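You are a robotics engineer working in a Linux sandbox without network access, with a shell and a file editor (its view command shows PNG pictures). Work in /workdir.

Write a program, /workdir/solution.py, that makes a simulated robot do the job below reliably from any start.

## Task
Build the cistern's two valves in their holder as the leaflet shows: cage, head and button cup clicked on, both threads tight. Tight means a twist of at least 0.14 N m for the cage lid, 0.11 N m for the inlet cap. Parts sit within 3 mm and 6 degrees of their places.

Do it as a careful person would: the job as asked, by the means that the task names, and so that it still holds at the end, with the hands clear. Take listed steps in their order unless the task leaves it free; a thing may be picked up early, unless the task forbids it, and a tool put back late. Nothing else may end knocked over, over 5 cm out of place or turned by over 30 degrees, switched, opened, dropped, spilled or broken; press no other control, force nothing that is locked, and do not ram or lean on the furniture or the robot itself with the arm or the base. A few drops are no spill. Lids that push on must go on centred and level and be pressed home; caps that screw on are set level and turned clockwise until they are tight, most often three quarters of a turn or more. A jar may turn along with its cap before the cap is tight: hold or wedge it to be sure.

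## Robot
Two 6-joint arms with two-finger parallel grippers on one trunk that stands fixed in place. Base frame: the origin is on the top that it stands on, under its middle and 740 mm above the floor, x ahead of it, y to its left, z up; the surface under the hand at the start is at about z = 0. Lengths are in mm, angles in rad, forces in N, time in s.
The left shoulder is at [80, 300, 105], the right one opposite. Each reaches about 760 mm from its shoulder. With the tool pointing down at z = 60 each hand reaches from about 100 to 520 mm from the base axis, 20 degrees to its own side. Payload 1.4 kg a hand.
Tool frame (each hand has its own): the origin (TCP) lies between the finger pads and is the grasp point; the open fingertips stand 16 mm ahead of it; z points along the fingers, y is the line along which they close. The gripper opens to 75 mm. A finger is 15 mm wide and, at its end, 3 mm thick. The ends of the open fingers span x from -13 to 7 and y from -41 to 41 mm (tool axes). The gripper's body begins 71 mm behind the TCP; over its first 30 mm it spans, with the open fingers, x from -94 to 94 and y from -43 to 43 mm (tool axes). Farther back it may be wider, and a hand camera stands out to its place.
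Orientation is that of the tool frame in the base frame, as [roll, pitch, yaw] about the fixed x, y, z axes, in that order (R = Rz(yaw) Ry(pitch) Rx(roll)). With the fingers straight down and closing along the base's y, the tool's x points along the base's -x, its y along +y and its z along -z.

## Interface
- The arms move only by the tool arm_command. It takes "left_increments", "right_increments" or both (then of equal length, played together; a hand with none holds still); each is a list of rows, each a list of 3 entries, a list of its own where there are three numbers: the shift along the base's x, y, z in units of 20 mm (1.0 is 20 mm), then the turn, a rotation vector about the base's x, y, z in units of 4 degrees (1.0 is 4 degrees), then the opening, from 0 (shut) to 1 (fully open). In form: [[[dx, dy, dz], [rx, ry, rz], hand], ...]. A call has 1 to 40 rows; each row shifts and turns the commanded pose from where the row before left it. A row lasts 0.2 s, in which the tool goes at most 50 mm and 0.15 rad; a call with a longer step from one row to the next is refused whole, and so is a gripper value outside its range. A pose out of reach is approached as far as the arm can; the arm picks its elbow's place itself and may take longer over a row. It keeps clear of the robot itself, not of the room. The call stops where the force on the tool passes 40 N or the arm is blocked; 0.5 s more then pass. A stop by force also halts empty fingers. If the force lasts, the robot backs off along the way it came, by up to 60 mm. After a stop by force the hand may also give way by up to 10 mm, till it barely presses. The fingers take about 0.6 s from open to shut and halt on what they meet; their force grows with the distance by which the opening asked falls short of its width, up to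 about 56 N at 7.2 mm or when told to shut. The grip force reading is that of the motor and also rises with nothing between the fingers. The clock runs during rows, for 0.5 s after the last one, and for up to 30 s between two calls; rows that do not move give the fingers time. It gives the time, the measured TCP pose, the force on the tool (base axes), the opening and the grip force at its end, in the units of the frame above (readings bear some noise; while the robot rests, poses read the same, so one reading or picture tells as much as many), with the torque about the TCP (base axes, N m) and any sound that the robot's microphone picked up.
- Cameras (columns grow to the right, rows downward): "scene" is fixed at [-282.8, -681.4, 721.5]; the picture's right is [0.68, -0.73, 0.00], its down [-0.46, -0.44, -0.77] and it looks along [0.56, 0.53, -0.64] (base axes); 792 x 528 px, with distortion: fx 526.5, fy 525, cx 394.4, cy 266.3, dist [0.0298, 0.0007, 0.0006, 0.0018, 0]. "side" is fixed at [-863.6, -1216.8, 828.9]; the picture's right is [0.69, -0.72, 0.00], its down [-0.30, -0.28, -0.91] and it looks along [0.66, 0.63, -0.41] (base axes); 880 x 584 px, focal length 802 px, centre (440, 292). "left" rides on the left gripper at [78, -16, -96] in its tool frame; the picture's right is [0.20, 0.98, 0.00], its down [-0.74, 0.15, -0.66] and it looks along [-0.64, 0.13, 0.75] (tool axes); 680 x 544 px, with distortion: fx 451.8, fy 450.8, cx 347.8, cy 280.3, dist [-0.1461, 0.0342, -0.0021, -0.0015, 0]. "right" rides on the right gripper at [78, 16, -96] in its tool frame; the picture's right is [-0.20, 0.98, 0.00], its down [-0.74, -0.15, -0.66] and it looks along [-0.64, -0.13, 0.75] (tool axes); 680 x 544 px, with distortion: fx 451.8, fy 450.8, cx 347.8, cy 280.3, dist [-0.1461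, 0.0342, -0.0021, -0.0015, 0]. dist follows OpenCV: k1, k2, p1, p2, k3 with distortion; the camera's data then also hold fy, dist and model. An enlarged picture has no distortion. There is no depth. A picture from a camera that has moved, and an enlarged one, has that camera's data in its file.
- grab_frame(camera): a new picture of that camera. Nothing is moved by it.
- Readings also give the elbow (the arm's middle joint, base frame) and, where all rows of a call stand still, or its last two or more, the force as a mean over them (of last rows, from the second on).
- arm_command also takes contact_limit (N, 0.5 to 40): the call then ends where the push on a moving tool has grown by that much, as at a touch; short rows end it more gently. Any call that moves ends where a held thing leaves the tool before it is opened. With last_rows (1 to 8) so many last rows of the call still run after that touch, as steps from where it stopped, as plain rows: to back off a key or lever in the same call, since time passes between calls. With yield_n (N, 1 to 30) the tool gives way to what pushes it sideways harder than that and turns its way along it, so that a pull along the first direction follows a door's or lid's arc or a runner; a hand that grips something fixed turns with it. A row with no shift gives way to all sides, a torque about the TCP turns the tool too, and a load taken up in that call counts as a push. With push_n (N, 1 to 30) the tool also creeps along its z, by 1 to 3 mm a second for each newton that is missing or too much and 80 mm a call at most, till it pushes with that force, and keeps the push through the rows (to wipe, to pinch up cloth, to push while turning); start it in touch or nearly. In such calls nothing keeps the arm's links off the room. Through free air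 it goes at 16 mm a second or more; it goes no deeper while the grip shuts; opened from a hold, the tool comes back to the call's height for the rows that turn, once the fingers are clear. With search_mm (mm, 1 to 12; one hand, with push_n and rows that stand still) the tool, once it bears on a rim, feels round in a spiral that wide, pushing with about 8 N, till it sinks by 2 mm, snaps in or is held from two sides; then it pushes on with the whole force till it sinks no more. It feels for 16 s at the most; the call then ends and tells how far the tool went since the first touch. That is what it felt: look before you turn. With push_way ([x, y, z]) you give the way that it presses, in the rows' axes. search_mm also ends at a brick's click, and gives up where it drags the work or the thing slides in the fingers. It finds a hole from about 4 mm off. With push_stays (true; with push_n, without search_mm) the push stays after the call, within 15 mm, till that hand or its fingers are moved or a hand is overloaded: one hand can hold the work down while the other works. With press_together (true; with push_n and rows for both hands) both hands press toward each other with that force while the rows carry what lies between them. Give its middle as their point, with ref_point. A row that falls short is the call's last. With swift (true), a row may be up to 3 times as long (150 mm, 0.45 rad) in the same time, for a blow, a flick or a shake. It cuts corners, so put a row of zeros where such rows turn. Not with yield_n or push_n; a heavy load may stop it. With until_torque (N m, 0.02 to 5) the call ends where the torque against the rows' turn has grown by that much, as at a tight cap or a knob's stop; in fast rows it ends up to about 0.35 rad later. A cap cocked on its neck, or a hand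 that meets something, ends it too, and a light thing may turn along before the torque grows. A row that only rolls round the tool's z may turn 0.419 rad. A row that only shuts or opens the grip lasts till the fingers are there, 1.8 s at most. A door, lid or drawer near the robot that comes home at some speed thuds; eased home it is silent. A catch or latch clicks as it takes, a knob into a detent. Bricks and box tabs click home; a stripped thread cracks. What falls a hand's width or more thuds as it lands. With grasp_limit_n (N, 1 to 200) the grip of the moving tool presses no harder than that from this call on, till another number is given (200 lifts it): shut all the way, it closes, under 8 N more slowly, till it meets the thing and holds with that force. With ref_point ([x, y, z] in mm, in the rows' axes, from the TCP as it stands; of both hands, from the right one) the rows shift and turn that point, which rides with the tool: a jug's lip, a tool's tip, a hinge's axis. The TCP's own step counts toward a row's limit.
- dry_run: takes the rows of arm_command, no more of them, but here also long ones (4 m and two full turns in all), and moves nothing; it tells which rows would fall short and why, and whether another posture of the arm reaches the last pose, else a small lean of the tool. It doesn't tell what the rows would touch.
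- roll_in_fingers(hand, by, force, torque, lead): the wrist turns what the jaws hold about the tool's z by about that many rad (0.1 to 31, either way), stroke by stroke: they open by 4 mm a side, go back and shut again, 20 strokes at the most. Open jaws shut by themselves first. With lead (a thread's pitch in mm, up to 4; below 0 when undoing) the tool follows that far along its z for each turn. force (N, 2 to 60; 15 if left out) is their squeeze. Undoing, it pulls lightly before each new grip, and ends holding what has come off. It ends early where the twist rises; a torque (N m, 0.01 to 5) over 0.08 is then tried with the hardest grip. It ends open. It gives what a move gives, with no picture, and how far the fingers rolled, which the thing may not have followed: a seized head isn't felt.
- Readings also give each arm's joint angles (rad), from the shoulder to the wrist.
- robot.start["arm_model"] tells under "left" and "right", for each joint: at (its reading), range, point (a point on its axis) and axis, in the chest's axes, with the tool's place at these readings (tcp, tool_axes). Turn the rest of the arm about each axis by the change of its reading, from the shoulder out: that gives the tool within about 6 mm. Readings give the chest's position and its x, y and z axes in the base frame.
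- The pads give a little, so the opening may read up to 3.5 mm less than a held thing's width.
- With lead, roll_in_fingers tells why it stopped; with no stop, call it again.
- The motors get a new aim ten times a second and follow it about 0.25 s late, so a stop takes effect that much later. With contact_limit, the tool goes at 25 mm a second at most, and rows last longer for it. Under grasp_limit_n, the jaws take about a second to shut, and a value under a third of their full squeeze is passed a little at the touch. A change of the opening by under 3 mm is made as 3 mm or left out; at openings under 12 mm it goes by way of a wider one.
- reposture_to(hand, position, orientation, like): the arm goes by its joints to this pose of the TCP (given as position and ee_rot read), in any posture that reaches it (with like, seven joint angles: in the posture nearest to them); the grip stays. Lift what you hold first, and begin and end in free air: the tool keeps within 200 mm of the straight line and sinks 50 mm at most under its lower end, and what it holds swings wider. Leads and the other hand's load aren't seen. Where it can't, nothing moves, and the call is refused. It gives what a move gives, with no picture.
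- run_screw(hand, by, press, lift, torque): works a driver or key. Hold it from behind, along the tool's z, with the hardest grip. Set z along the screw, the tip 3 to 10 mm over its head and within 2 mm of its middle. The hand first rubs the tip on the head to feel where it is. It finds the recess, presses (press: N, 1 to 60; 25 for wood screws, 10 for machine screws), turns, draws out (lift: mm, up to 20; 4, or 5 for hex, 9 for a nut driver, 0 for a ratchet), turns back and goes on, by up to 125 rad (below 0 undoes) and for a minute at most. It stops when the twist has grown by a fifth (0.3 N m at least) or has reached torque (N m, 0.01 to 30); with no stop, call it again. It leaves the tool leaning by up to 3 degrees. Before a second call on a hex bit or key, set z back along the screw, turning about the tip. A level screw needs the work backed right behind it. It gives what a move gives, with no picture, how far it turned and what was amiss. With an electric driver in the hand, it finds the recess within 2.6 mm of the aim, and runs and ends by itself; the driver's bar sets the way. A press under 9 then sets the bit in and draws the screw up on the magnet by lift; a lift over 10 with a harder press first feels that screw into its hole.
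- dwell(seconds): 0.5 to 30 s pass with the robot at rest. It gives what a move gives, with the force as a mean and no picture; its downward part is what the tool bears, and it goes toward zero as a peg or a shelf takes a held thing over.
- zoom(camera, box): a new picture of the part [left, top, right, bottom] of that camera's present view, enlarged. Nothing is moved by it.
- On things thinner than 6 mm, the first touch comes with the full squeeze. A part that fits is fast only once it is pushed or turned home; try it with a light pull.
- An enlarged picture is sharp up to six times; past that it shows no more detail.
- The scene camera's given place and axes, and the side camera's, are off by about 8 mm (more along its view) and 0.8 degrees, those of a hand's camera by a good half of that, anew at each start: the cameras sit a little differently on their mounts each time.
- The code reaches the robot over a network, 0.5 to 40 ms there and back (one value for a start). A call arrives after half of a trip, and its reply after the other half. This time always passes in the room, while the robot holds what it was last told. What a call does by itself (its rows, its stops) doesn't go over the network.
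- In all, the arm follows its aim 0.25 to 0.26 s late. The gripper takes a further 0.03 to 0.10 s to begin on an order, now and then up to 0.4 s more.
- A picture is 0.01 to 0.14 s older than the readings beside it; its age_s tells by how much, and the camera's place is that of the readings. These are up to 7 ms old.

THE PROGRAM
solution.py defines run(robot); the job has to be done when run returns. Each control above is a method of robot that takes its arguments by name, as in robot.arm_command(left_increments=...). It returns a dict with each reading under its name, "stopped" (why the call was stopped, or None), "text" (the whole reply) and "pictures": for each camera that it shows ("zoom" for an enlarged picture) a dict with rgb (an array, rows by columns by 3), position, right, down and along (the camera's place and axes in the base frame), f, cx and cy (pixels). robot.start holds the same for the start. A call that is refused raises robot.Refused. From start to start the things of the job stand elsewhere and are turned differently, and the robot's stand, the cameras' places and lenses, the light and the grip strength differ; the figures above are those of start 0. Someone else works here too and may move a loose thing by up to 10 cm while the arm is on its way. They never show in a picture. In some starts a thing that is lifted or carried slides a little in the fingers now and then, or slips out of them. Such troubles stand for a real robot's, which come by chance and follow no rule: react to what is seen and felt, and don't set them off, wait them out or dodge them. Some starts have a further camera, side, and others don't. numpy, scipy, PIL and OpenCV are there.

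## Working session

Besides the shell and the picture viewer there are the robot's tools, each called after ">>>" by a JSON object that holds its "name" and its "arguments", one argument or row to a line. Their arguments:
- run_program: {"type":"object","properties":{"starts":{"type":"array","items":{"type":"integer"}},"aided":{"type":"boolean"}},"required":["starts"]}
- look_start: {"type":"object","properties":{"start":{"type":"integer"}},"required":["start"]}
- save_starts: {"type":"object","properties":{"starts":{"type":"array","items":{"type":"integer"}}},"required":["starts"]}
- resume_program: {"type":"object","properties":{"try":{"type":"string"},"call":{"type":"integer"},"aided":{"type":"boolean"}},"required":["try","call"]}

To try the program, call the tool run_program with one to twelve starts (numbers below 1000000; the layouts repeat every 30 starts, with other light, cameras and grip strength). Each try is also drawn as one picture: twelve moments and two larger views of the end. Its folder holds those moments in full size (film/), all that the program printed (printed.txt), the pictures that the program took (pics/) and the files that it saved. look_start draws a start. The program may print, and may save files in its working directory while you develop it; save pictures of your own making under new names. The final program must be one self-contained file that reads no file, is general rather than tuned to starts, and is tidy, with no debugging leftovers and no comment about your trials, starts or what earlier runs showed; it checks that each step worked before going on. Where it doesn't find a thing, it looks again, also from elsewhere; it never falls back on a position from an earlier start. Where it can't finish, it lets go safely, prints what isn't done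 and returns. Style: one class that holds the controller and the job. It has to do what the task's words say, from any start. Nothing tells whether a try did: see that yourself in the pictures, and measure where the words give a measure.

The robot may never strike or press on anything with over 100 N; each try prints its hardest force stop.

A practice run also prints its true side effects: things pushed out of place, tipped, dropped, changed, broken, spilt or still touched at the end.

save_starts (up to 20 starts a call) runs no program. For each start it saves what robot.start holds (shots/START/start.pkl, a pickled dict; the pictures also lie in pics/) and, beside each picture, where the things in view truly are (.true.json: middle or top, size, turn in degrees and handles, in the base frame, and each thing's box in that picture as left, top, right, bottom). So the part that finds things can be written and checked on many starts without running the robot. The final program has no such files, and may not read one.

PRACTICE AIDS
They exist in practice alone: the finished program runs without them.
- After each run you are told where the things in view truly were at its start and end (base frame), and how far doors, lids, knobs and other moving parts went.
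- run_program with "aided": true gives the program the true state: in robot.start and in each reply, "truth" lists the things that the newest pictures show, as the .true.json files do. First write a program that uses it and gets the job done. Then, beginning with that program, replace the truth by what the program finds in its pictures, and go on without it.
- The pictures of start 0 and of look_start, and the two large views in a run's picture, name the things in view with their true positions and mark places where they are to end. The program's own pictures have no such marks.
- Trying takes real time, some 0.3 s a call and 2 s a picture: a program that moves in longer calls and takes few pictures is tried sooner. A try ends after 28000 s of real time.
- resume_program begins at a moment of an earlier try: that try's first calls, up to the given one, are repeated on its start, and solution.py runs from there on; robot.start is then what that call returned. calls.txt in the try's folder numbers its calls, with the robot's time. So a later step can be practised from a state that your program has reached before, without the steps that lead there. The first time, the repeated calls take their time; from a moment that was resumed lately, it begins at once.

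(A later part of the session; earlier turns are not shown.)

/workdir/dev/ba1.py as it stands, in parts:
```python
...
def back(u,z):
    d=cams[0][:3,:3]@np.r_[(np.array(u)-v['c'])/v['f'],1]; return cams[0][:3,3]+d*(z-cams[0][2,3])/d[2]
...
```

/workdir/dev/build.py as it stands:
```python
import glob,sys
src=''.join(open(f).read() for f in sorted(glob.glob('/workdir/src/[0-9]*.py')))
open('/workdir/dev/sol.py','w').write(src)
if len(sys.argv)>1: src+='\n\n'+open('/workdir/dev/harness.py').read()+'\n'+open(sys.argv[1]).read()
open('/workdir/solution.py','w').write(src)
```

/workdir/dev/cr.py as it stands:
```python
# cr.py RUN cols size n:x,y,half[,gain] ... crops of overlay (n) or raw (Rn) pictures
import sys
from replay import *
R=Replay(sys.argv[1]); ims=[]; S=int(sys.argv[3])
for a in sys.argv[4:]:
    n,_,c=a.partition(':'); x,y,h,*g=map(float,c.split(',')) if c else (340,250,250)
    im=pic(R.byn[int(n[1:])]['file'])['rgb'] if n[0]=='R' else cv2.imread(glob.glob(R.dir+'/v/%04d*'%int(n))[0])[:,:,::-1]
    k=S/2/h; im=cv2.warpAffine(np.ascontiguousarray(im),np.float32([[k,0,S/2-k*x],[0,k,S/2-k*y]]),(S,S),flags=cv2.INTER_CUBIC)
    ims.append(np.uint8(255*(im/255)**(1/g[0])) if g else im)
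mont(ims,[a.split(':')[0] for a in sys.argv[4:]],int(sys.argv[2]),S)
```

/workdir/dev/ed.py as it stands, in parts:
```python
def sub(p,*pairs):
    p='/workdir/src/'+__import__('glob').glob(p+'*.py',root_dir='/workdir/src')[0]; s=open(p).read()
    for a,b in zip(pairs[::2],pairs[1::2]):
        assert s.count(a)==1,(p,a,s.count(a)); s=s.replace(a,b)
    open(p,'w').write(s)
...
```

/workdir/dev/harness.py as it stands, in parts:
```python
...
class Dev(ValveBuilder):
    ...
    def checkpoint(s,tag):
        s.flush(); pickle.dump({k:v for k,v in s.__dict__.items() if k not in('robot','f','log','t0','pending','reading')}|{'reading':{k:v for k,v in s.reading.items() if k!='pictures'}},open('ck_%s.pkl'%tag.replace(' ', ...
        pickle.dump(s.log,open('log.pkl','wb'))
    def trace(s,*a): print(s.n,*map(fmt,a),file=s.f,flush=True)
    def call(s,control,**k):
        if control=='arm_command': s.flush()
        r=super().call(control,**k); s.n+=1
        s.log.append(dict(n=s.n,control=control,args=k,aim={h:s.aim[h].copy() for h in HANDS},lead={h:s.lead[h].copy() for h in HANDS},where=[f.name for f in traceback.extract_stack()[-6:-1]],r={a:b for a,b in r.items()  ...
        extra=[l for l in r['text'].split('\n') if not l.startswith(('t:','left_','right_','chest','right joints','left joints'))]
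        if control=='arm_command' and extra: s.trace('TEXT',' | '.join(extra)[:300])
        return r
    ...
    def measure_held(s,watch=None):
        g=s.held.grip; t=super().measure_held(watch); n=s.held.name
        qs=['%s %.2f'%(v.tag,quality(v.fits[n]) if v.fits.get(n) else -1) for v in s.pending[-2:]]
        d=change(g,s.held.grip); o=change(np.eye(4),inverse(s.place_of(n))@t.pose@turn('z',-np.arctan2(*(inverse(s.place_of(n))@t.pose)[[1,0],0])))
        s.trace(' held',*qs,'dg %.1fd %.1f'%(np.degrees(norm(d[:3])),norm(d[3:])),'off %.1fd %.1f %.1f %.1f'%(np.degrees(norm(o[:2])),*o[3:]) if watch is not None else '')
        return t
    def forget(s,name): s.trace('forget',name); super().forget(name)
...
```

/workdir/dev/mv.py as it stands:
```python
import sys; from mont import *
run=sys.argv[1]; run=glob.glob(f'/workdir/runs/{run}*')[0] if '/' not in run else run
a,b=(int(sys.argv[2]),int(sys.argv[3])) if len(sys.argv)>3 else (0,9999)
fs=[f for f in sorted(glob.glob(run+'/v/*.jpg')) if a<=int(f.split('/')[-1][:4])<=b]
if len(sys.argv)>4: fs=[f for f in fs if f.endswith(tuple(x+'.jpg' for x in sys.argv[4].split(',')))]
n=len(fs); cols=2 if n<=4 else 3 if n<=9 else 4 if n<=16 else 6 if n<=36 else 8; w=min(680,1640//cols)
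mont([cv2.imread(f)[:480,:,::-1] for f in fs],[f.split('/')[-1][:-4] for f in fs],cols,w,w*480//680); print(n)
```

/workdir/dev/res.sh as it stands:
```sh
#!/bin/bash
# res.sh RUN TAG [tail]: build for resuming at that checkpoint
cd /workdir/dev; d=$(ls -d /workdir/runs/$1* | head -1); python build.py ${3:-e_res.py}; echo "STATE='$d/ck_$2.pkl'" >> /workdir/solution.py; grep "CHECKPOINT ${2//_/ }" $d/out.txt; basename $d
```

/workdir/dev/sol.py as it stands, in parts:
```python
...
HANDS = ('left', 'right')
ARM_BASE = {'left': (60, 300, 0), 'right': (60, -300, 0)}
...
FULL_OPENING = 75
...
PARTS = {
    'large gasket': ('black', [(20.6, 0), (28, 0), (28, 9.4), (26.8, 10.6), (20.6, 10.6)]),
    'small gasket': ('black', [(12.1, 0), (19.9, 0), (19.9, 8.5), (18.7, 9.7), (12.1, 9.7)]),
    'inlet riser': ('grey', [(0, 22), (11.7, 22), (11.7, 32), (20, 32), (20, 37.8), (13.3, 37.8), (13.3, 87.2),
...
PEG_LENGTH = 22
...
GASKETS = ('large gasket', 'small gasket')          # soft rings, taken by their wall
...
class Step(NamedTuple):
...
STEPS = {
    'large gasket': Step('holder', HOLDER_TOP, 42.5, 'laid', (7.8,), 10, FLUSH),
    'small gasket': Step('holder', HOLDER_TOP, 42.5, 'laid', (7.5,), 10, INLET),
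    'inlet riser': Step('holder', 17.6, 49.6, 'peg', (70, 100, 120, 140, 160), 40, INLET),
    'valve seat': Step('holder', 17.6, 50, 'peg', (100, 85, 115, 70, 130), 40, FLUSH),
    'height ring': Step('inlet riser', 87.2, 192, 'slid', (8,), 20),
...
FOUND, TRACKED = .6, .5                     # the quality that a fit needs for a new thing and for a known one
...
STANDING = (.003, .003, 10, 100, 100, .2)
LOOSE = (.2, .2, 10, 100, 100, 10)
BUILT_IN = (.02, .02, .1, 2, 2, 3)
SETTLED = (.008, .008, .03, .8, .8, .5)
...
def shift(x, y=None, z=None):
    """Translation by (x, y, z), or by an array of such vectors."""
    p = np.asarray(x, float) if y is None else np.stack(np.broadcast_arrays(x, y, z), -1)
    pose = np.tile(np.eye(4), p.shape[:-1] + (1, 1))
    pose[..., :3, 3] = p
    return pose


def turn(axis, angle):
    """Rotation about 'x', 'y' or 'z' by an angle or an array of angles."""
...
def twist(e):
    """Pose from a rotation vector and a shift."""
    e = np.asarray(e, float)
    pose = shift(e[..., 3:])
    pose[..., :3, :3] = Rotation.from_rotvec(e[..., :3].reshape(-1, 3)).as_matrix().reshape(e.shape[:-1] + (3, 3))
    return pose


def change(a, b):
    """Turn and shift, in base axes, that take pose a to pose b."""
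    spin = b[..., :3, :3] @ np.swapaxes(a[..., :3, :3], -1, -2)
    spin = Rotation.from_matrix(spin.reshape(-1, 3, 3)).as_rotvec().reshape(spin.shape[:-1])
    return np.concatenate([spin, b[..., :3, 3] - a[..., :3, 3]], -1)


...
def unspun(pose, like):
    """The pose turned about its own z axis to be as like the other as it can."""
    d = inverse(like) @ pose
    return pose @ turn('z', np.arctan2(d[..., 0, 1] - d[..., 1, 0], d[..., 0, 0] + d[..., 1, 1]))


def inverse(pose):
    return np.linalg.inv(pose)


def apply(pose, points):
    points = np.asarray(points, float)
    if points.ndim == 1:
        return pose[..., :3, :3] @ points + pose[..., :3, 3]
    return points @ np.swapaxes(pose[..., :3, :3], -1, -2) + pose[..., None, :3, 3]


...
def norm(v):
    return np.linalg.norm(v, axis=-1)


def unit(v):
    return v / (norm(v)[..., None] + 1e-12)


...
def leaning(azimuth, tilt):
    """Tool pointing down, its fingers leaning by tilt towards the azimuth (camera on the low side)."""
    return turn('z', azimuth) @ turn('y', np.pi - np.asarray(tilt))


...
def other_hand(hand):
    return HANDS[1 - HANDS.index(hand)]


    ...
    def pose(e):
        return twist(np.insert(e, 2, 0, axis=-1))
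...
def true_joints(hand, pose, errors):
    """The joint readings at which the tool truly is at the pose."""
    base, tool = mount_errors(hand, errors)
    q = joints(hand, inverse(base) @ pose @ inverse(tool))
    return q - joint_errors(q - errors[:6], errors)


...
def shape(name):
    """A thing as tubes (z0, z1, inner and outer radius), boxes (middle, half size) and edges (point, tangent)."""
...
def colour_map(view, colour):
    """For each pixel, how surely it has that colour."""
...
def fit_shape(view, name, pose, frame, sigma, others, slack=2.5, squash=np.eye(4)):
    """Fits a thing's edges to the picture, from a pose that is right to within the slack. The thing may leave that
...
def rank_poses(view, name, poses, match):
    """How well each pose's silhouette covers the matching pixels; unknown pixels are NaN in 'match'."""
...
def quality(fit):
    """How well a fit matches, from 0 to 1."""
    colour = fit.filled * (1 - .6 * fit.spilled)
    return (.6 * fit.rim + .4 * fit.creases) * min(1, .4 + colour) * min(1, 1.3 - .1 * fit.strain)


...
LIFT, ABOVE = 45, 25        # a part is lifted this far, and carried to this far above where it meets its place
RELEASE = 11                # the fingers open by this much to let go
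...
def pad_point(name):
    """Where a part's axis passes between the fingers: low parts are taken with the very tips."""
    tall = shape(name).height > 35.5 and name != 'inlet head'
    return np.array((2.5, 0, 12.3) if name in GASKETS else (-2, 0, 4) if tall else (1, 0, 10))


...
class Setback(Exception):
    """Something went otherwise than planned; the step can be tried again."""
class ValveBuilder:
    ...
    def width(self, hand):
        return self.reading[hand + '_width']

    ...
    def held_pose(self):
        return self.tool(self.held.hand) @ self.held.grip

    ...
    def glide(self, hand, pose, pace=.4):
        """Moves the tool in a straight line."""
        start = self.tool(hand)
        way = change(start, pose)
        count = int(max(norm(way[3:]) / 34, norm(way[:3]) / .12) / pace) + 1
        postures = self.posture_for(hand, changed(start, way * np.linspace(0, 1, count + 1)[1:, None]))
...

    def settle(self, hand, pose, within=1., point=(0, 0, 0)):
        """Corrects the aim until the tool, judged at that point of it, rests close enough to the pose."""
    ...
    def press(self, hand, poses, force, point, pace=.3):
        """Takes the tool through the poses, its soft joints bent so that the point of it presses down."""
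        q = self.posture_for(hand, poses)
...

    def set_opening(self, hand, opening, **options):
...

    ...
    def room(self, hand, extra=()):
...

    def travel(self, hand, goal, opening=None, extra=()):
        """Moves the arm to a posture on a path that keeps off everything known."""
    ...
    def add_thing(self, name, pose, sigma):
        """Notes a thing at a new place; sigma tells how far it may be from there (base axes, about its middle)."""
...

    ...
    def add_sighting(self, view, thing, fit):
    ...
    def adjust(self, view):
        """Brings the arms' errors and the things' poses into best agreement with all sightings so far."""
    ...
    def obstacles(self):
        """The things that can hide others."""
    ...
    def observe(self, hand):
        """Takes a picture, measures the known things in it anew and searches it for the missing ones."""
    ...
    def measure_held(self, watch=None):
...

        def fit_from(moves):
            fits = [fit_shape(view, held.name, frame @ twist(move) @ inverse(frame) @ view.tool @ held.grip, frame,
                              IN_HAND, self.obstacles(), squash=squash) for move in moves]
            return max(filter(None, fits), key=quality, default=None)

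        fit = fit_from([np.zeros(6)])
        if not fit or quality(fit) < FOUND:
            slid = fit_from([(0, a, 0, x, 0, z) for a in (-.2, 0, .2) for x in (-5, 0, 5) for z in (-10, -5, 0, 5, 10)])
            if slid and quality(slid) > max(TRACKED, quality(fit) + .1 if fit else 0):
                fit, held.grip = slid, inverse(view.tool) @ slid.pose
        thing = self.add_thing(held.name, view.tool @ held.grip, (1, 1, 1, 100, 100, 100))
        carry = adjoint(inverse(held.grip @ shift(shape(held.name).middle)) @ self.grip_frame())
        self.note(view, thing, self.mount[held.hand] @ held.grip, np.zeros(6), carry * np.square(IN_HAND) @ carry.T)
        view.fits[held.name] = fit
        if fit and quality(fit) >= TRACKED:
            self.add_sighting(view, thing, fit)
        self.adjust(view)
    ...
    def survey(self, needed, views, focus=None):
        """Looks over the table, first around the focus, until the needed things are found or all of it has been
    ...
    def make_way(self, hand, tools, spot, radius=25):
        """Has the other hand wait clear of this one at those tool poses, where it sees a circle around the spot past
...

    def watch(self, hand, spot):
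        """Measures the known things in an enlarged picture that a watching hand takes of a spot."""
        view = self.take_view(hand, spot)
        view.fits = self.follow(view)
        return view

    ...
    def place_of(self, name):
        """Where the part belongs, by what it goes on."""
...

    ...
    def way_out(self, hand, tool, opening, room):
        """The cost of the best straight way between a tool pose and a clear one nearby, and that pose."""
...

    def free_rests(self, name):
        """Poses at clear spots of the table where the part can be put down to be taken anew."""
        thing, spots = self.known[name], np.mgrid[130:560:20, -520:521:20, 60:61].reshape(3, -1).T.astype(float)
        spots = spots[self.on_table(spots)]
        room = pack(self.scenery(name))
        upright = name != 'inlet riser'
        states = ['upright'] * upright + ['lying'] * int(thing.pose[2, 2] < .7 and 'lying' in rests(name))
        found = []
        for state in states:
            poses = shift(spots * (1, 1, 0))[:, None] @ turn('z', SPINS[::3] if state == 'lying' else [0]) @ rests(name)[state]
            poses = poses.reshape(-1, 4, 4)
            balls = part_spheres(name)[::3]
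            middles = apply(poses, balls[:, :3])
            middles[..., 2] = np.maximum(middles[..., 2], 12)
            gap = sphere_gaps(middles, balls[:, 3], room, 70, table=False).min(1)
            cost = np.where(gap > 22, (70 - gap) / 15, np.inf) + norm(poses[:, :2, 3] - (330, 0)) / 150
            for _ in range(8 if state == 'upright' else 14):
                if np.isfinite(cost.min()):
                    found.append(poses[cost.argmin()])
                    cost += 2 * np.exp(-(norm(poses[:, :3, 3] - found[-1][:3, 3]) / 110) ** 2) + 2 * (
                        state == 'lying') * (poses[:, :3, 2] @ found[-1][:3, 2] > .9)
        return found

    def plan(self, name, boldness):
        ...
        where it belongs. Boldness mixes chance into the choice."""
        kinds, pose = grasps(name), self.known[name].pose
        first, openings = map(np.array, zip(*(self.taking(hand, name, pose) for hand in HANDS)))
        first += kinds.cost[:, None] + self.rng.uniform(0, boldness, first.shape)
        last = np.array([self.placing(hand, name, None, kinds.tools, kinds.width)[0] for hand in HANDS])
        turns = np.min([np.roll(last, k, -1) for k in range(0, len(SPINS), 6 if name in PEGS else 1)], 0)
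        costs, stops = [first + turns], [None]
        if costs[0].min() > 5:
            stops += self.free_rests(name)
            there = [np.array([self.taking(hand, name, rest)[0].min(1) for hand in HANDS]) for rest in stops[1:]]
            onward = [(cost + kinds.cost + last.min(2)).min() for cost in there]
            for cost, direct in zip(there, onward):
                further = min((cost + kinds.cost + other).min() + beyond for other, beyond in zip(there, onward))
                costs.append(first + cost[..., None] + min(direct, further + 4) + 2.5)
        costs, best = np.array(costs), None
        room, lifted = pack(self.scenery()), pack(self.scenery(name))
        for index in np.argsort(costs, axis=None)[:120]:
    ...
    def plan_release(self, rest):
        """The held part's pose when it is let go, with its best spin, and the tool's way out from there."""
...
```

View /workdir/pics/m1.png

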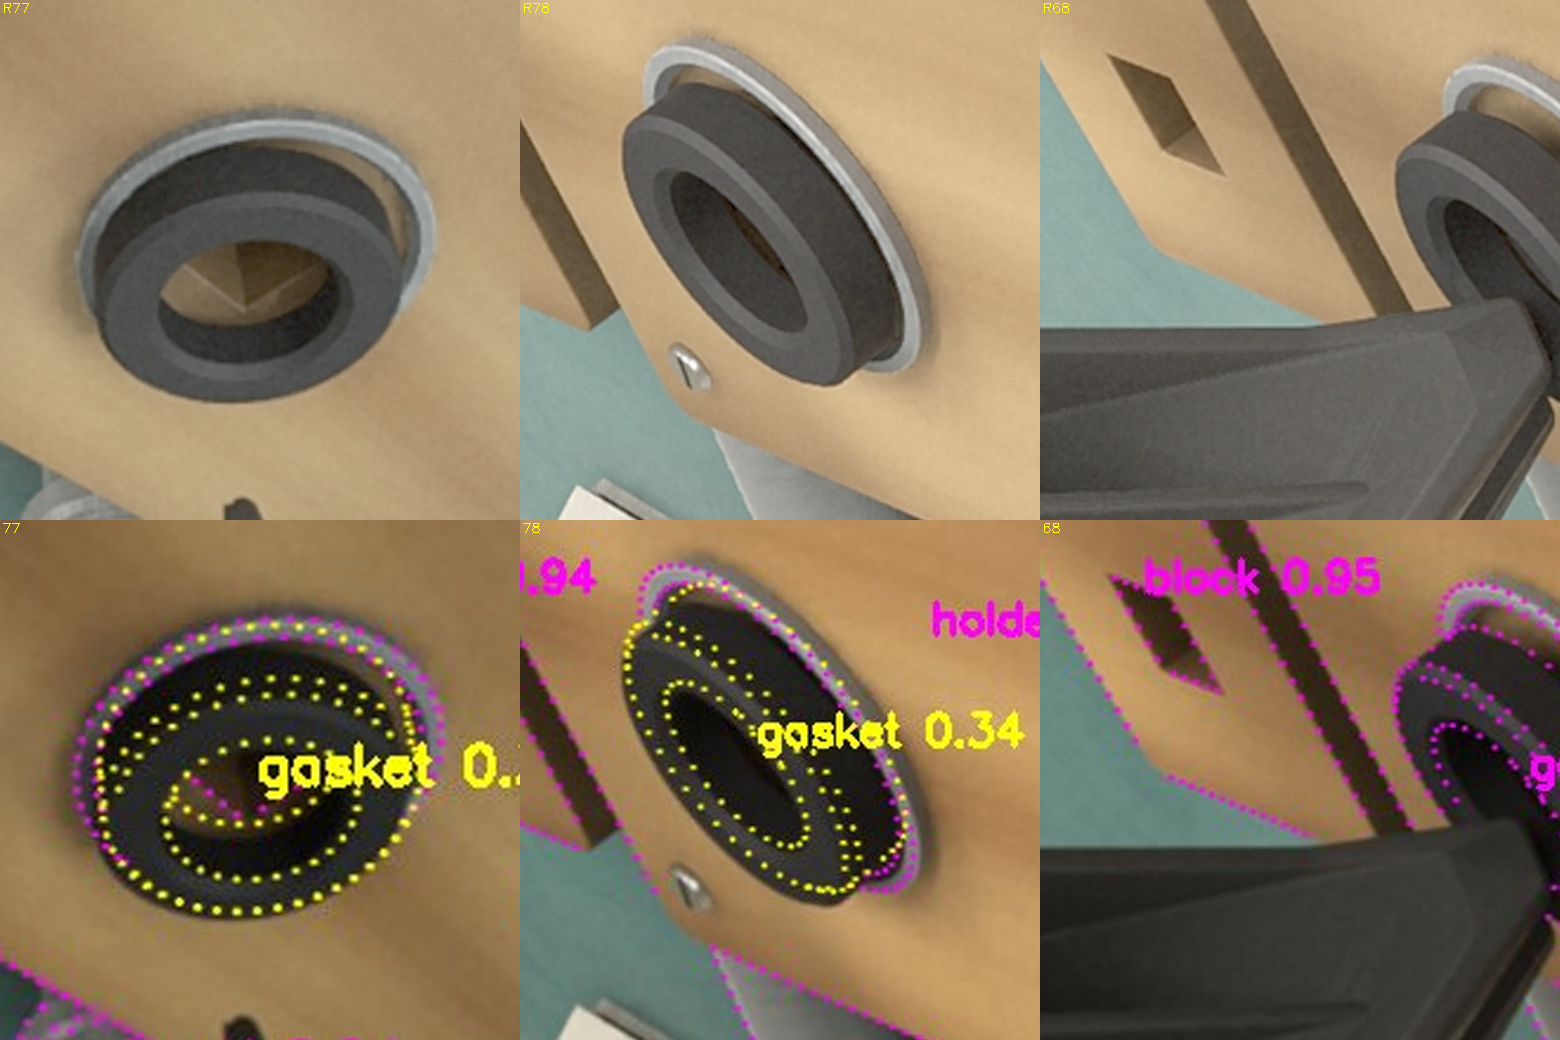

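```bash
cd /workdir/dev; cat ed.py; cat > /tmp/p1.py <<'EOF'
from ed import *
sub('1',"[(20.6, 0), (28, 0), (28, 9.4), (26.8, 10.6), (20.6, 10.6)]","[(20.6, 0), (28, 0), (28, 9.4), (26.8, 10.6), (21.8, 10.6), (20.6, 9.4)]",
 "[(12.1, 0), (19.9, 0), (19.9, 8.5), (18.7, 9.7), (12.1, 9.7)]","[(12.1, 0), (19.9, 0), (19.9, 8.5), (18.7, 9.7), (13.3, 9.7), (12.1, 8.5)]",
 "BUILT_IN = (.02, .02, .1, 2, 2, 3)","BUILT_IN = (.06, .06, .1, 2, 2, 2)")
sub('5',"""    def watch(self, hand, spot):
        \"\"\"Measures the known things in an enlarged picture that a watching hand takes of a spot.\"\"\"""",
"""    def watch(self, hand, spot=None):
        \"\"\"Measures the known things in a new picture; a watching hand can enlarge a spot.\"\"\"""",
"""            slid = fit_from([(0, a, 0, x, 0, z) for a in (-.2, 0, .2) for x in (-5, 0, 5) for z in (-10, -5, 0, 5, 10)])
""","""            a, x, z = np.mgrid[-1.5:1.51:.05, -9:9.1:3, -24:24.1:3].reshape(3, -1)
            moves = np.c_[0 * a, a, 0 * a, x, 0 * a, z]
            score = rank_poses(view, held.name, frame @ twist(moves) @ inverse(frame) @ view.tool @ held.grip,
                               np.where(view.fingers, np.nan, colour_map(view, shape(held.name).colour)))
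            slid = fit_from([*moves[np.argsort(.1 * abs(a) - score)[:6]],
                             *((0, a, 0, x, 0, z) for a in (-.15, 0, .15) for x in (-4, 4) for z in (-7, 0, 7))])
""")
sub('6',"""    def free_rests(self, name):
        \"\"\"Poses at clear spots of the table where the part can be put down to be taken anew.\"\"\"
        thing, spots = self.known[name], np.mgrid""","""    def free_rests(self, name, pose):
        \"\"\"Poses at clear spots of the table where a part taken at that pose can be put down to be taken anew.\"\"\"
        spots = np.mgrid""","int(thing.pose[2, 2] < .7","int(pose[2, 2] < .7","stops += self.free_rests(name)","stops += self.free_rests(name, pose)")
EOF
python /tmp/p1.py
cat > /workdir/src/7_act.py <<'EOF'

    # ------------------------------------------------------------ handling

    def pick(self, name, plan):
        hand, thing = plan.hand, self.known[name]
        planned, step = thing.pose, STEPS[name]
        place = self.place_of(name) @ shift(0, 0, step.entry - step.seat) if plan.rest is None else plan.rest
        outward = np.arctan2(*(place[:2, 3] - ARM_BASE[hand][:2])[::-1])
        later = shift(place[:3, 3] + (0, 0, 30)) @ leaning(outward, .7)
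        self.make_way(hand, [later, plan.standoff, planned @ plan.hold], place[:3, 3])
        self.travel(hand, true_joints(hand, plan.standoff, self.errors[hand]), plan.opening)
        for within in (2.5, 1.):
            fit = self.observe(hand).fits.get(name)
            if self.known.get(name) is not thing or norm(change(planned, thing.pose)[3:]) > 12:
                raise Setback('it is no longer where it was')
            if within > 2 and fit and quality(fit) < TRACKED:
                self.forget(name)
                raise Setback('it does not look as expected')
            self.glide(hand, unspun(thing.pose, planned) @ plan.hold)
            self.settle(hand, unspun(thing.pose, planned) @ plan.hold, within)
        self.set_opening(hand, 0, grasp_limit_n=step.force)
        self.trace('gripped', self.width(hand), plan.width, self.reading[hand + '_grip_force'])
        if not -5 < self.width(hand) - plan.width < 3:
            self.let_go(hand, plan.opening)
            self.forget(name)
            raise Setback('the fingers missed it')
        grip = inverse(self.tool(hand)) @ self.known.pop(name).pose
        middle = apply(grip, (0, 0, apply(inverse(grip), pad_point(name))[2]))
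        centred = middle * (1, 0, 1) + inverse(plan.hold)[:3, 3] * (0, 1, 0)
        level = twist([*np.cross(grip[:3, 2], unit(grip[:3, 2] * (1, 0, 1))), 0, 0, 0])
        self.held = SimpleNamespace(name=name, hand=hand, width=plan.width, origin=thing.pose,
                                    grip=shift(centred) @ level @ shift(-middle) @ grip)
        self.lift(LIFT)

    def lift(self, height):
        """Raises the held part by that height, or right off its place if it is on it, and measures it."""
        hand, step = self.held.hand, STEPS[self.held.name]
        x, y, z = (inverse(self.place_of(self.held.name)) @ self.held_pose())[:3, 3]
        if np.hypot(x, y) < 15:
            height = step.entry - step.seat + ABOVE - z
        if height > 0:
            self.glide(hand, shift(0, 0, height) @ self.tool(hand))
        self.measure_held()

    def let_go(self, hand, opening):
        """Opens the fingers and draws the hand back."""
        self.set_opening(hand, opening)
        self.held = None
        self.glide(hand, self.way_out(hand, self.tool(hand), opening, self.room(hand))[1])

    def height_on(self, place):
        """How high the held part is above a place."""
        return (inverse(place) @ self.held_pose())[2, 3]

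    def carry_to(self, pose, within=None, pace=.4):
        """Moves the held part in a straight line, and settles it there if a tolerance is given."""
        hand, tool = self.held.hand, pose @ inverse(self.held.grip)
        self.glide(hand, tool, pace)
        if within:
            self.settle(hand, tool, within, self.held.grip[:3, 3])

    def bear_on(self, place, force, moves=np.eye(4)[None], pace=.3):
        """Presses the held part down on its place, as high as it now stands, while it makes those moves."""
        poses = place @ shift(0, 0, self.height_on(place)) @ moves
        self.press(self.held.hand, poses @ inverse(self.held.grip), force, self.held.grip[:3, 3], pace)

    def put_down(self, rest):
        name, hand = self.held.name, self.held.hand
        place, drop = self.plan_release(rest)
        tools = shift(0, 0, [drop, 10 + ABOVE]) @ place @ inverse(self.held.grip)
        self.make_way(hand, tools, place[:3, 3])
        self.travel(hand, true_joints(hand, tools[-1], self.errors[hand]))
        self.measure_held()
        self.carry_to(shift(0, 0, 6 + drop) @ place, 1.5)
        self.carry_to(shift(0, 0, drop - 2) @ place, pace=.15)
        self.known[name] = self.add_thing(name, place, STANDING if place[2, 2] > .99 else LOOSE)
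        self.let_go(hand, min(self.held.width + RELEASE + 6, FULL_OPENING))
        self.observe(hand)

    def loosen_stack(self, name):
        """The parts under this one have some play and may have moved; they are measured afresh."""
        for below in self.built:
            thing = self.known[below]
            if norm(thing.pose[:2, 3] - self.place_of(name)[:2, 3]) < 60:
                self.known[below] = self.add_thing(below, thing.pose, SETTLED)

    def line_up(self, spin, height):
        """Brings the held part over its place until the pictures show it there; gives the place."""
        name = self.held.name
        for _ in range(3):
            self.carry_to(self.place_of(name) @ spin @ shift(0, 0, height), .9)
            part = self.measure_held(apply(self.place_of(name), (0, 0, height + 5))).pose
            off = change(np.eye(4), inverse(self.place_of(name) @ spin) @ part)
            if norm(off[3:5]) < 1.1 and norm(off[:3]) < .025:
                break
        return self.place_of(name) @ spin

    def lower(self, place, rim, goal, near):
        """Lowers the held part past the rim of its place to the goal, or until it stops near that. Where it catches,
        it is raised a little and tried slightly aside."""
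        aside, tries, way = place, 0, self.rng.uniform(0, 7)
        while (height := self.height_on(place)) > goal + .7:
            stride = 5 if abs(height - rim) < 6 else 15
            self.carry_to(aside @ shift(0, 0, max(height - stride, goal - 2)), pace=.15)
            self.trace('  lower', (inverse(place) @ self.held_pose())[:3, 3])
            if self.height_on(place) > height - 1.5:
                if self.height_on(place) < goal + near:
                    break
                if tries == 5:
                    return False
                aside = place @ shift(apply(turn('z', way + 2.4 * tries), (.5 + .3 * tries, 0, 0)))
                self.carry_to(aside @ shift(0, 0, height + 3.5), 1)
                tries += 1
        return True

    def lay_in(self, place):
        """Dips the held side of a gasket into its locating ring, draws it up to the ring and lays it flat."""
        side = unit(apply(inverse(self.held.grip), pad_point(self.held.name)) * (1, 1, 0))
        edge = side * shape(self.held.name).radius
        for along, height, tilt in ((-3, 5, .2), (-3, .3, .2), (3.5, .3, .2), (3, -.5, 0), (1, -.5, 0)):
            move = twist([*np.cross((0, 0, tilt), side), *(edge + along * side + (0, 0, height))])
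            self.carry_to(place @ move @ shift(-edge), pace=.15)
            self.trace('  lay', (inverse(place @ shift(edge)) @ self.held_pose() @ shift(edge))[:3, 3], side)
        return True

    def click_on(self, place):
        """Presses ever harder until the part clicks."""
        for force in range(6, 35, 4):
            self.bear_on(place, force)
            self.trace('  press', force, self.height_on(place), np.array(self.reading[self.held.hand + '_ft_force']))
            if 'click' in self.reading['text']:
                break
        self.bear_on(place, 2)

    def insert(self):
        name, hand, step = self.held.name, self.held.hand, STEPS[self.held.name]
        rise = step.entry - step.seat
        rim = PEG_LENGTH if step.joint == 'peg' else rise
        place, drop = self.plan_release(None)
        spin = inverse(self.place_of(name)) @ place
        tools = shift(0, 0, [rim + 3, drop, rise + ABOVE]) @ place @ inverse(self.held.grip)
        self.make_way(hand, tools, apply(place, (0, 0, rim + 3)), shape(name).radius)
        self.travel(hand, true_joints(hand, tools[-1], self.errors[hand]))
        for _ in range(3):
            self.loosen_stack(name)
            self.measure_held(apply(place, (0, 0, rise + 10)))
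            place = self.line_up(spin, rise + 4)
            if rim < rise:
                place = self.line_up(spin, rim + 4)
            near = {'click': 7, 'thread': 14}.get(step.joint, 3.5)
            if self.lay_in(place) if name in GASKETS else self.lower(place, rim, drop, near):
                break
            self.carry_to(place @ shift(0, 0, rise + 8))
        else:
            raise Setback('it does not go on')
        if step.joint == 'peg':
            self.bear_on(place, 10)
            self.bear_on(place, 2)
        elif step.joint == 'click':
            self.click_on(place)
        elif step.joint == 'thread':
            self.screw_on(place)
        if not drop and name not in GASKETS:
            self.bear_on(place, 0)
        self.trace('down', self.height_on(place), drop)
        self.loosen_stack(name)
        self.last_seen[name] = SimpleNamespace(name=name, pose=self.place_of(name) @ spin)
        self.let_go(hand, min(self.held.width + RELEASE, FULL_OPENING))
        self.check(name, hand)

    def screw_on(self, place):
        self.checkpoint('thread ' + self.held.name)
        raise KeyError('threads')

    def check(self, name, hand):
        """Finds where the part has come to rest; it counts as built in only if that is its place."""
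        step, model, place = STEPS[name], shape(name), self.last_seen[name].pose
        views = [self.watch(hand), self.watch(other_hand(hand), apply(place, model.middle))]
        poses = place @ shift(0, 0, np.arange(0, step.entry - step.seat + 3, 3.5))
        fits = [[fit_shape(view, name, pose, shift(apply(pose, model.middle)), BUILT_IN, self.obstacles())
                 for view in views] for pose in poses]
        score = np.array([[quality(fit) if fit else 0 for fit in row] for row in fits])
        best = (score.sum(1) + .05 * (np.arange(len(poses)) == 0)).argmax()
        self.trace('check', best, score[best], score[0])
        for view, fit in zip(views, fits[best]):
            view.fits[name] = fit
        if score[best].max() < TRACKED:
            raise Setback('it is not on its place')
        self.known[name] = thing = self.add_thing(name, poses[best], BUILT_IN)
        del self.last_seen[name]
        for view, fit in zip(views, fits[best]):
            if fit and quality(fit) >= TRACKED:
                self.add_sighting(view, thing, fit)
        self.adjust(views[0])
        off = change(np.eye(4), unspun(inverse(self.place_of(name)) @ thing.pose, np.eye(4)))
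        self.trace('  off', off)
        if off[5] + model.radius * norm(off[:2]) > (2.2 if name in GASKETS else 3) or norm(off[3:5]) > 2.8:
            raise Setback('it is not right down')
        self.built.append(name)

    # ------------------------------------------------------------ the job

    def leave_start(self):
        for hand in HANDS:
            self.observe(hand)
            x, y, z = self.tool(hand)[:3, 3]
            self.glide(hand, shift(x - 10, y, z + 35) @ leaning(0, .15), 1)
            self.glide(hand, shift(x - 40, y, z + 125) @ leaning(0, .6), 1)

    def still_holds(self):
        """Checks that the held part is still between the fingers; if not, it is to be looked for under them."""
        held = self.held
        self.call('dwell', seconds=1.5)
        if self.width(held.hand) < max(held.width / 2, held.width - 12):
            self.last_seen[held.name] = SimpleNamespace(name=held.name, pose=shift(self.held_pose()[:3, 3] * (1, 1, 0)))
            self.held = None
        return self.held is not None

    def set_aside(self):
        """Puts the held part down wherever its hold allows."""
        origin = self.held.origin
        for rest in self.free_rests(self.held.name, origin) + [origin]:
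            try:
                self.plan_release(rest)
            except Setback:
                continue
            return self.put_down(rest)
        raise Setback('there is no place to put it down')

    def build_in(self, name):
        setbacks = 0
        for _ in range(16):
            try:
                if self.held and self.still_holds():
                    self.lift(15)
                    if setbacks % 2:
                        self.insert()
                    else:
                        self.set_aside()
                elif name not in self.known:
                    self.survey([name], 12, self.last_seen[name].pose[:3, 3] if name in self.last_seen else None)
                else:
                    plan = self.plan(name, .01 + setbacks * .3)
                    self.trace('plan', name, plan)
                    self.pick(name, plan)
                    if plan.rest is None:
                        self.insert()
                    else:
                        self.put_down(plan.rest)
            except Setback as setback:
                self.trace('SETBACK', name, setback)
                setbacks += 1
                if setbacks > MAXSET:
                    break
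            if name in self.built:
                return
        raise Setback(name)
EOF
echo "MAXSET=2" >> harness.py; export OMP_NUM_THREADS=1; ./res.sh 011 survey; python -c "import sol"
```

```text
def sub(p,*pairs):
    p='/workdir/src/'+__import__('glob').glob(p+'*.py',root_dir='/workdir/src')[0]; s=open(p).read()
    for a,b in zip(pairs[::2],pairs[1::2]):
        assert s.count(a)==1,(p,a,s.count(a)); s=s.replace(a,b)
    open(p,'w').write(s)
def method(p,name,text):
    "replaces a whole method/function"
    import re
    p='/workdir/src/'+__import__('glob').glob(p+'*.py',root_dir='/workdir/src')[0]; s=open(p).read()
    m=re.search(r'^( *)def %s\(.*?(?=^\1(?:def |# ---|@|class )|^[^ \n]|\Z)'%name,s,re.S|re.M); assert m,name
    old=m.group(0); tail=old[len(old.rstrip('\n')):]
    open(p,'w').write(s[:m.start()]+(text.strip('\n')+tail if text else '')+s[m.end():])
20 t34 c6 CHECKPOINT survey
011_start0Traceback (most recent call last):
  File "/tmp/p1.py", line 1, in <module>
    from ed import *
ModuleNotFoundError: No module named 'ed'
```

>>> {"name": "resume_program", "arguments": {
  "try": "011_start0",
  "call": 20
}}

```text
start 0: the program ran to its end; ended at 70 s after 26 calls; force stops 0; side effects: none; picture: runs/017_start0/film.png
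truly, at the start (base frame, mm): large gasket middle [198.0, -135.0, 6.0], turned -62.0 degrees; valve seat middle [247.0, 14.0, 77.0], turned 14.0 degrees; flush seal middle [334.0, 36.0, 8.0], turned -93.0 degrees; lift tube middle [415.0, 126.0, 43.0], turned 67.0 degrees; flush float middle [440.0, 231.0, 18.0], turned -125.0 degrees; full flush ring middle [247.0, 126.0, 11.0], turned -36.0 degrees; half flush stud middle [319.0, 87.0, 16.0], turned 14.0 degrees; inlet riser middle [446.0, -315.0, 16.0], turned 94.0 degrees; inlet float middle [281.0, -268.0, 24.0], turned -86.0 degrees; inlet diaphragm middle [326.0, -367.0, 14.0], turned 156.0 degrees; valve cage middle [550.0, 87.0, 60.0], turned -113.0 degrees; cage lid middle [147.0, 3.0, 14.0], turned -155.0 degrees; button cup middle [182.0, 286.0, 14.0], turned 56.0 degrees; inlet head middle [468.0, -180.0, 19.0], turned 122.0 degrees; inlet cap middle [181.0, -568.0, 15.0], turned 107.0 degrees; riser holder middle [420.0, -385.0, 13.0], turned -90.0 degrees
truly, at the end (base frame, mm): large gasket middle [389.0, -104.0, 46.0], turned 2.0 degrees; valve seat middle [247.0, 14.0, 77.0], turned 14.0 degrees; flush seal middle [334.0, 36.0, 8.0], turned -93.0 degrees; lift tube middle [415.0, 126.0, 43.0], turned 67.0 degrees; flush float middle [440.0, 231.0, 18.0], turned -125.0 degrees; full flush ring middle [247.0, 126.0, 11.0], turned -36.0 degrees; half flush stud middle [319.0, 87.0, 16.0], turned 14.0 degrees; small gasket middle [467.0, -45.0, 5.0], turned 133.0 degrees; inlet riser middle [446.0, -315.0, 16.0], turned 94.0 degrees; height ring middle [278.0, -131.0, 7.0], turned 122.0 degrees; inlet float middle [281.0, -268.0, 24.0], turned -86.0 degrees; inlet diaphragm middle [326.0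, -367.0, 14.0], turned 156.0 degrees; valve cage middle [550.0, 87.0, 60.0], turned -113.0 degrees; cage lid middle [147.0, 3.0, 14.0], turned -155.0 degrees; button cup middle [182.0, 286.0, 14.0], turned 56.0 degrees; inlet head middle [468.0, -180.0, 19.0], turned 122.0 degrees
TypeError("ValveBuilder.watch() missing 1 required positional argument: 'spot'")
```

```bash
cd /workdir/dev; export OMP_NUM_THREADS=1; python - < /tmp/p1.py && ./res.sh 011 survey && python -c "import sol" && cut -c1-200 ../runs/017_start0/out.txt | head -14
```

```text
20 t34 c6 CHECKPOINT survey
011_start0
20 plan large gasket cost 0.5 right h11 t25 open 31 rest None
29 gripped 7.20 7.40 26.90
31  held r 0.63 dg 2.2d 5.8 
34  held r 0.59 lz 0.70 dg 0.7d 3.4 off 0.3d 0.2 -0.8 29.2
39  held r 0.50 lz 0.65 dg 0.2d 0.5 off 0.2d 0.2 0.3 7.0
40   lay [-1.1 -2.6  3.8] [0.2 1.  0. ]
41   lay [-0.5 -3.6  0.6] [0.2 1.  0. ]
42   lay [ 0.3 -0.2  1. ] [0.2 1.  0. ]
43   lay [0.3 0.4 0.8] [0.2 1.  0. ]
44   lay [0.4 0.3 0.9] [0.2 1.  0. ]
44 down 0.99 0.00
46 Traceback (most recent call last):
  File "solution.py", line 1877, in guarded
    try: f()
```

>>> {"name": "resume_program", "arguments": {
  "try": "011_start0",
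  "call": 20
}}

```text
start 0: the program ran to its end; ended at 195 s after 109 calls; force stops 0; side effects: none; picture: runs/018_start0/film.png
truly, at the start (base frame, mm): large gasket middle [198.0, -135.0, 6.0], turned -62.0 degrees; valve seat middle [247.0, 14.0, 77.0], turned 14.0 degrees; flush seal middle [334.0, 36.0, 8.0], turned -93.0 degrees; lift tube middle [415.0, 126.0, 43.0], turned 67.0 degrees; flush float middle [440.0, 231.0, 18.0], turned -125.0 degrees; full flush ring middle [247.0, 126.0, 11.0], turned -36.0 degrees; half flush stud middle [319.0, 87.0, 16.0], turned 14.0 degrees; inlet riser middle [446.0, -315.0, 16.0], turned 94.0 degrees; inlet float middle [281.0, -268.0, 24.0], turned -86.0 degrees; inlet diaphragm middle [326.0, -367.0, 14.0], turned 156.0 degrees; valve cage middle [550.0, 87.0, 60.0], turned -113.0 degrees; cage lid middle [147.0, 3.0, 14.0], turned -155.0 degrees; button cup middle [182.0, 286.0, 14.0], turned 56.0 degrees; inlet head middle [468.0, -180.0, 19.0], turned 122.0 degrees; inlet cap middle [181.0, -568.0, 15.0], turned 107.0 degrees; riser holder middle [420.0, -385.0, 13.0], turned -90.0 degrees
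truly, at the end (base frame, mm): large gasket middle [389.0, -104.0, 47.0], turned -26.0 degrees; valve seat middle [247.0, 14.0, 77.0], turned 14.0 degrees; flush seal middle [334.0, 36.0, 8.0], turned -93.0 degrees; lift tube middle [415.0, 126.0, 43.0], turned 67.0 degrees; flush float middle [440.0, 231.0, 18.0], turned -125.0 degrees; full flush ring middle [247.0, 126.0, 11.0], turned -36.0 degrees; half flush stud middle [319.0, 87.0, 16.0], turned 14.0 degrees; small gasket middle [388.0, -242.0, 47.0], turned 84.0 degrees; inlet riser middle [147.0, -121.0, 16.0], turned 51.0 degrees; height ring middle [278.0, -131.0, 7.0], turned 122.0 degrees; inlet float middle [281.0, -268.0, 24.0], turned -86.0 degrees; inlet diaphragm middle [326.0, -367.0, 14.0], turned 156.0 degrees; valve cage middle [550.0, 87.0, 60.0], turned -113.0 degrees; cage lid middle [147.0, 3.0, 14.0], turned -155.0 degrees; button cup middle [182.0, 286.0, 14.0], turned 56.0 degrees; inlet head middle [468.0, -180.0, 19.0], turned 122.0 degrees
Setback('inlet riser')
```

```bash
cd /workdir; cut -c1-200 runs/018_start0/out.txt | head -80; ls runs/018_start0/v | tr '\n' ' '
```

```text
20 plan large gasket cost 0.5 right h11 t25 open 31 rest None
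30 gripped 6.50 7.40 23.40
32  held r 0.63 dg 2.5d 4.3 
35  held r 0.62 lz 0.77 dg 0.1d 1.8 off 0.5d 1.5 1.1 29.3
39  held r 0.66 lz 0.71 dg 0.6d 0.5 off 0.5d -0.8 -0.4 5.5
40   lay [-0.6 -2.4  5.7] [0.2 1.  0. ]
41   lay [-0.8 -3.9 -0.1] [0.2 1.  0. ]
42   lay [-0.3  2.1  1.4] [0.2 1.  0. ]
43   lay [-0.   0.4  2.1] [0.2 1.  0. ]
44   lay [ 0.3 -0.1  1.4] [0.2 1.  0. ]
44 down 1.60 0.00
48 check 0 [0.6 0.7] [0.6 0.7]
48   off deg[0.3 0.2 0. ] mm[-0.7  1.1  1.7]
48 CHECKPOINT large gasket t68 c3
48 plan small gasket cost 1.4 right h10 t25 open 32 rest None
55 gripped 7.80 7.80 11.20
57  held r 0.71 dg 0.5d 5.0 
60  held r 0.74 lz 0.22 dg 0.2d 1.5 off 0.6d 0.5 1.2 26.3
64  held r 0.73 lz 0.21 dg 0.2d 0.2 off 0.3d -0.4 0.3 6.2
65   lay [-2.8  1.7  5.2] [ 0.8 -0.6  0. ]
66   lay [-1.8  2.5 -0.8] [ 0.8 -0.6  0. ]
67   lay [-0.2  1.5  0.5] [ 0.8 -0.6  0. ]
68   lay [-0.5  1.6  0.2] [ 0.8 -0.6  0. ]
69   lay [-0.5  1.6  0.4] [ 0.8 -0.6  0. ]
69 down 0.67 0.00
73 check 0 [0.7 0.3] [0.7 0.3]
73   off deg[-2.6  2.2  0. ] mm[-0.4 -0.9  0. ]
73 CHECKPOINT small gasket t96 c5
73 plan inlet riser cost 6.7 right h71 t-75 open 51 rest (array([ 218., -208.]), array([-0.7,  0.7, -0.1]))
82 gripped 25.00 26.60 37.30
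84  held r 0.80 dg 1.5d 0.8 
89  held r 0.83 dg 1.3d 1.9 
96 plan inlet riser cost 3.0 right h65 t65 open 51 rest None
98 forget inlet riser
98 SETBACK inlet riser it does not look as expected
102 plan inlet riser cost 5.4 left h70 t-60 open 51 rest (array([330., 164.]), array([ 0. ,  1. , -0.1]))
111 gripped 25.00 26.60 37.40
112 TEXT stopped in row 4 (left hand): the held thing left the tool; the commanded pose is now the measured one
112 SETBACK inlet riser stopped in row 4 (left hand): the held thing left the tool; the commanded pose is now the measured one
117 plan inlet riser cost 2.1 right h154 t55 open 45 rest None
127 gripped 32.50 21.00 33.70
129 forget inlet riser
129 SETBACK inlet riser the fingers missed it
129 Setback('inlet riser')
0023l.jpg 0025r.jpg 0027r.jpg 0032r.jpg 0034r.jpg 0035lz.jpg 0038r.jpg 0039lz.jpg 0047r.jpg 0048lz.jpg 0050r.jpg 0052r.jpg 0057r.jpg 0059r.jpg 0060lz.jpg 0063r.jpg 0064lz.jpg 0072r.jpg 0073lz.jpg 0076l.jpg 0078r.jpg 0080r.jpg 0084r.jpg 0087l.jpg 0089r.jpg 0096r.jpg 0098r.jpg 0100r.jpg 0102l.jpg 0105r.jpg 0107l.jpg 0109l.jpg 0115r.jpg 0117l.jpg 0120l.jpg 0122r.jpg 0124r.jpg 
```

```bash
cd /workdir/dev; export OMP_NUM_THREADS=1; python cr.py 018 4 400 38 39 47 48 63 64 72 73; cp ../pics/m1.png ../pics/m2.png; python mv.py 018 89 124
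```

```text
13
```

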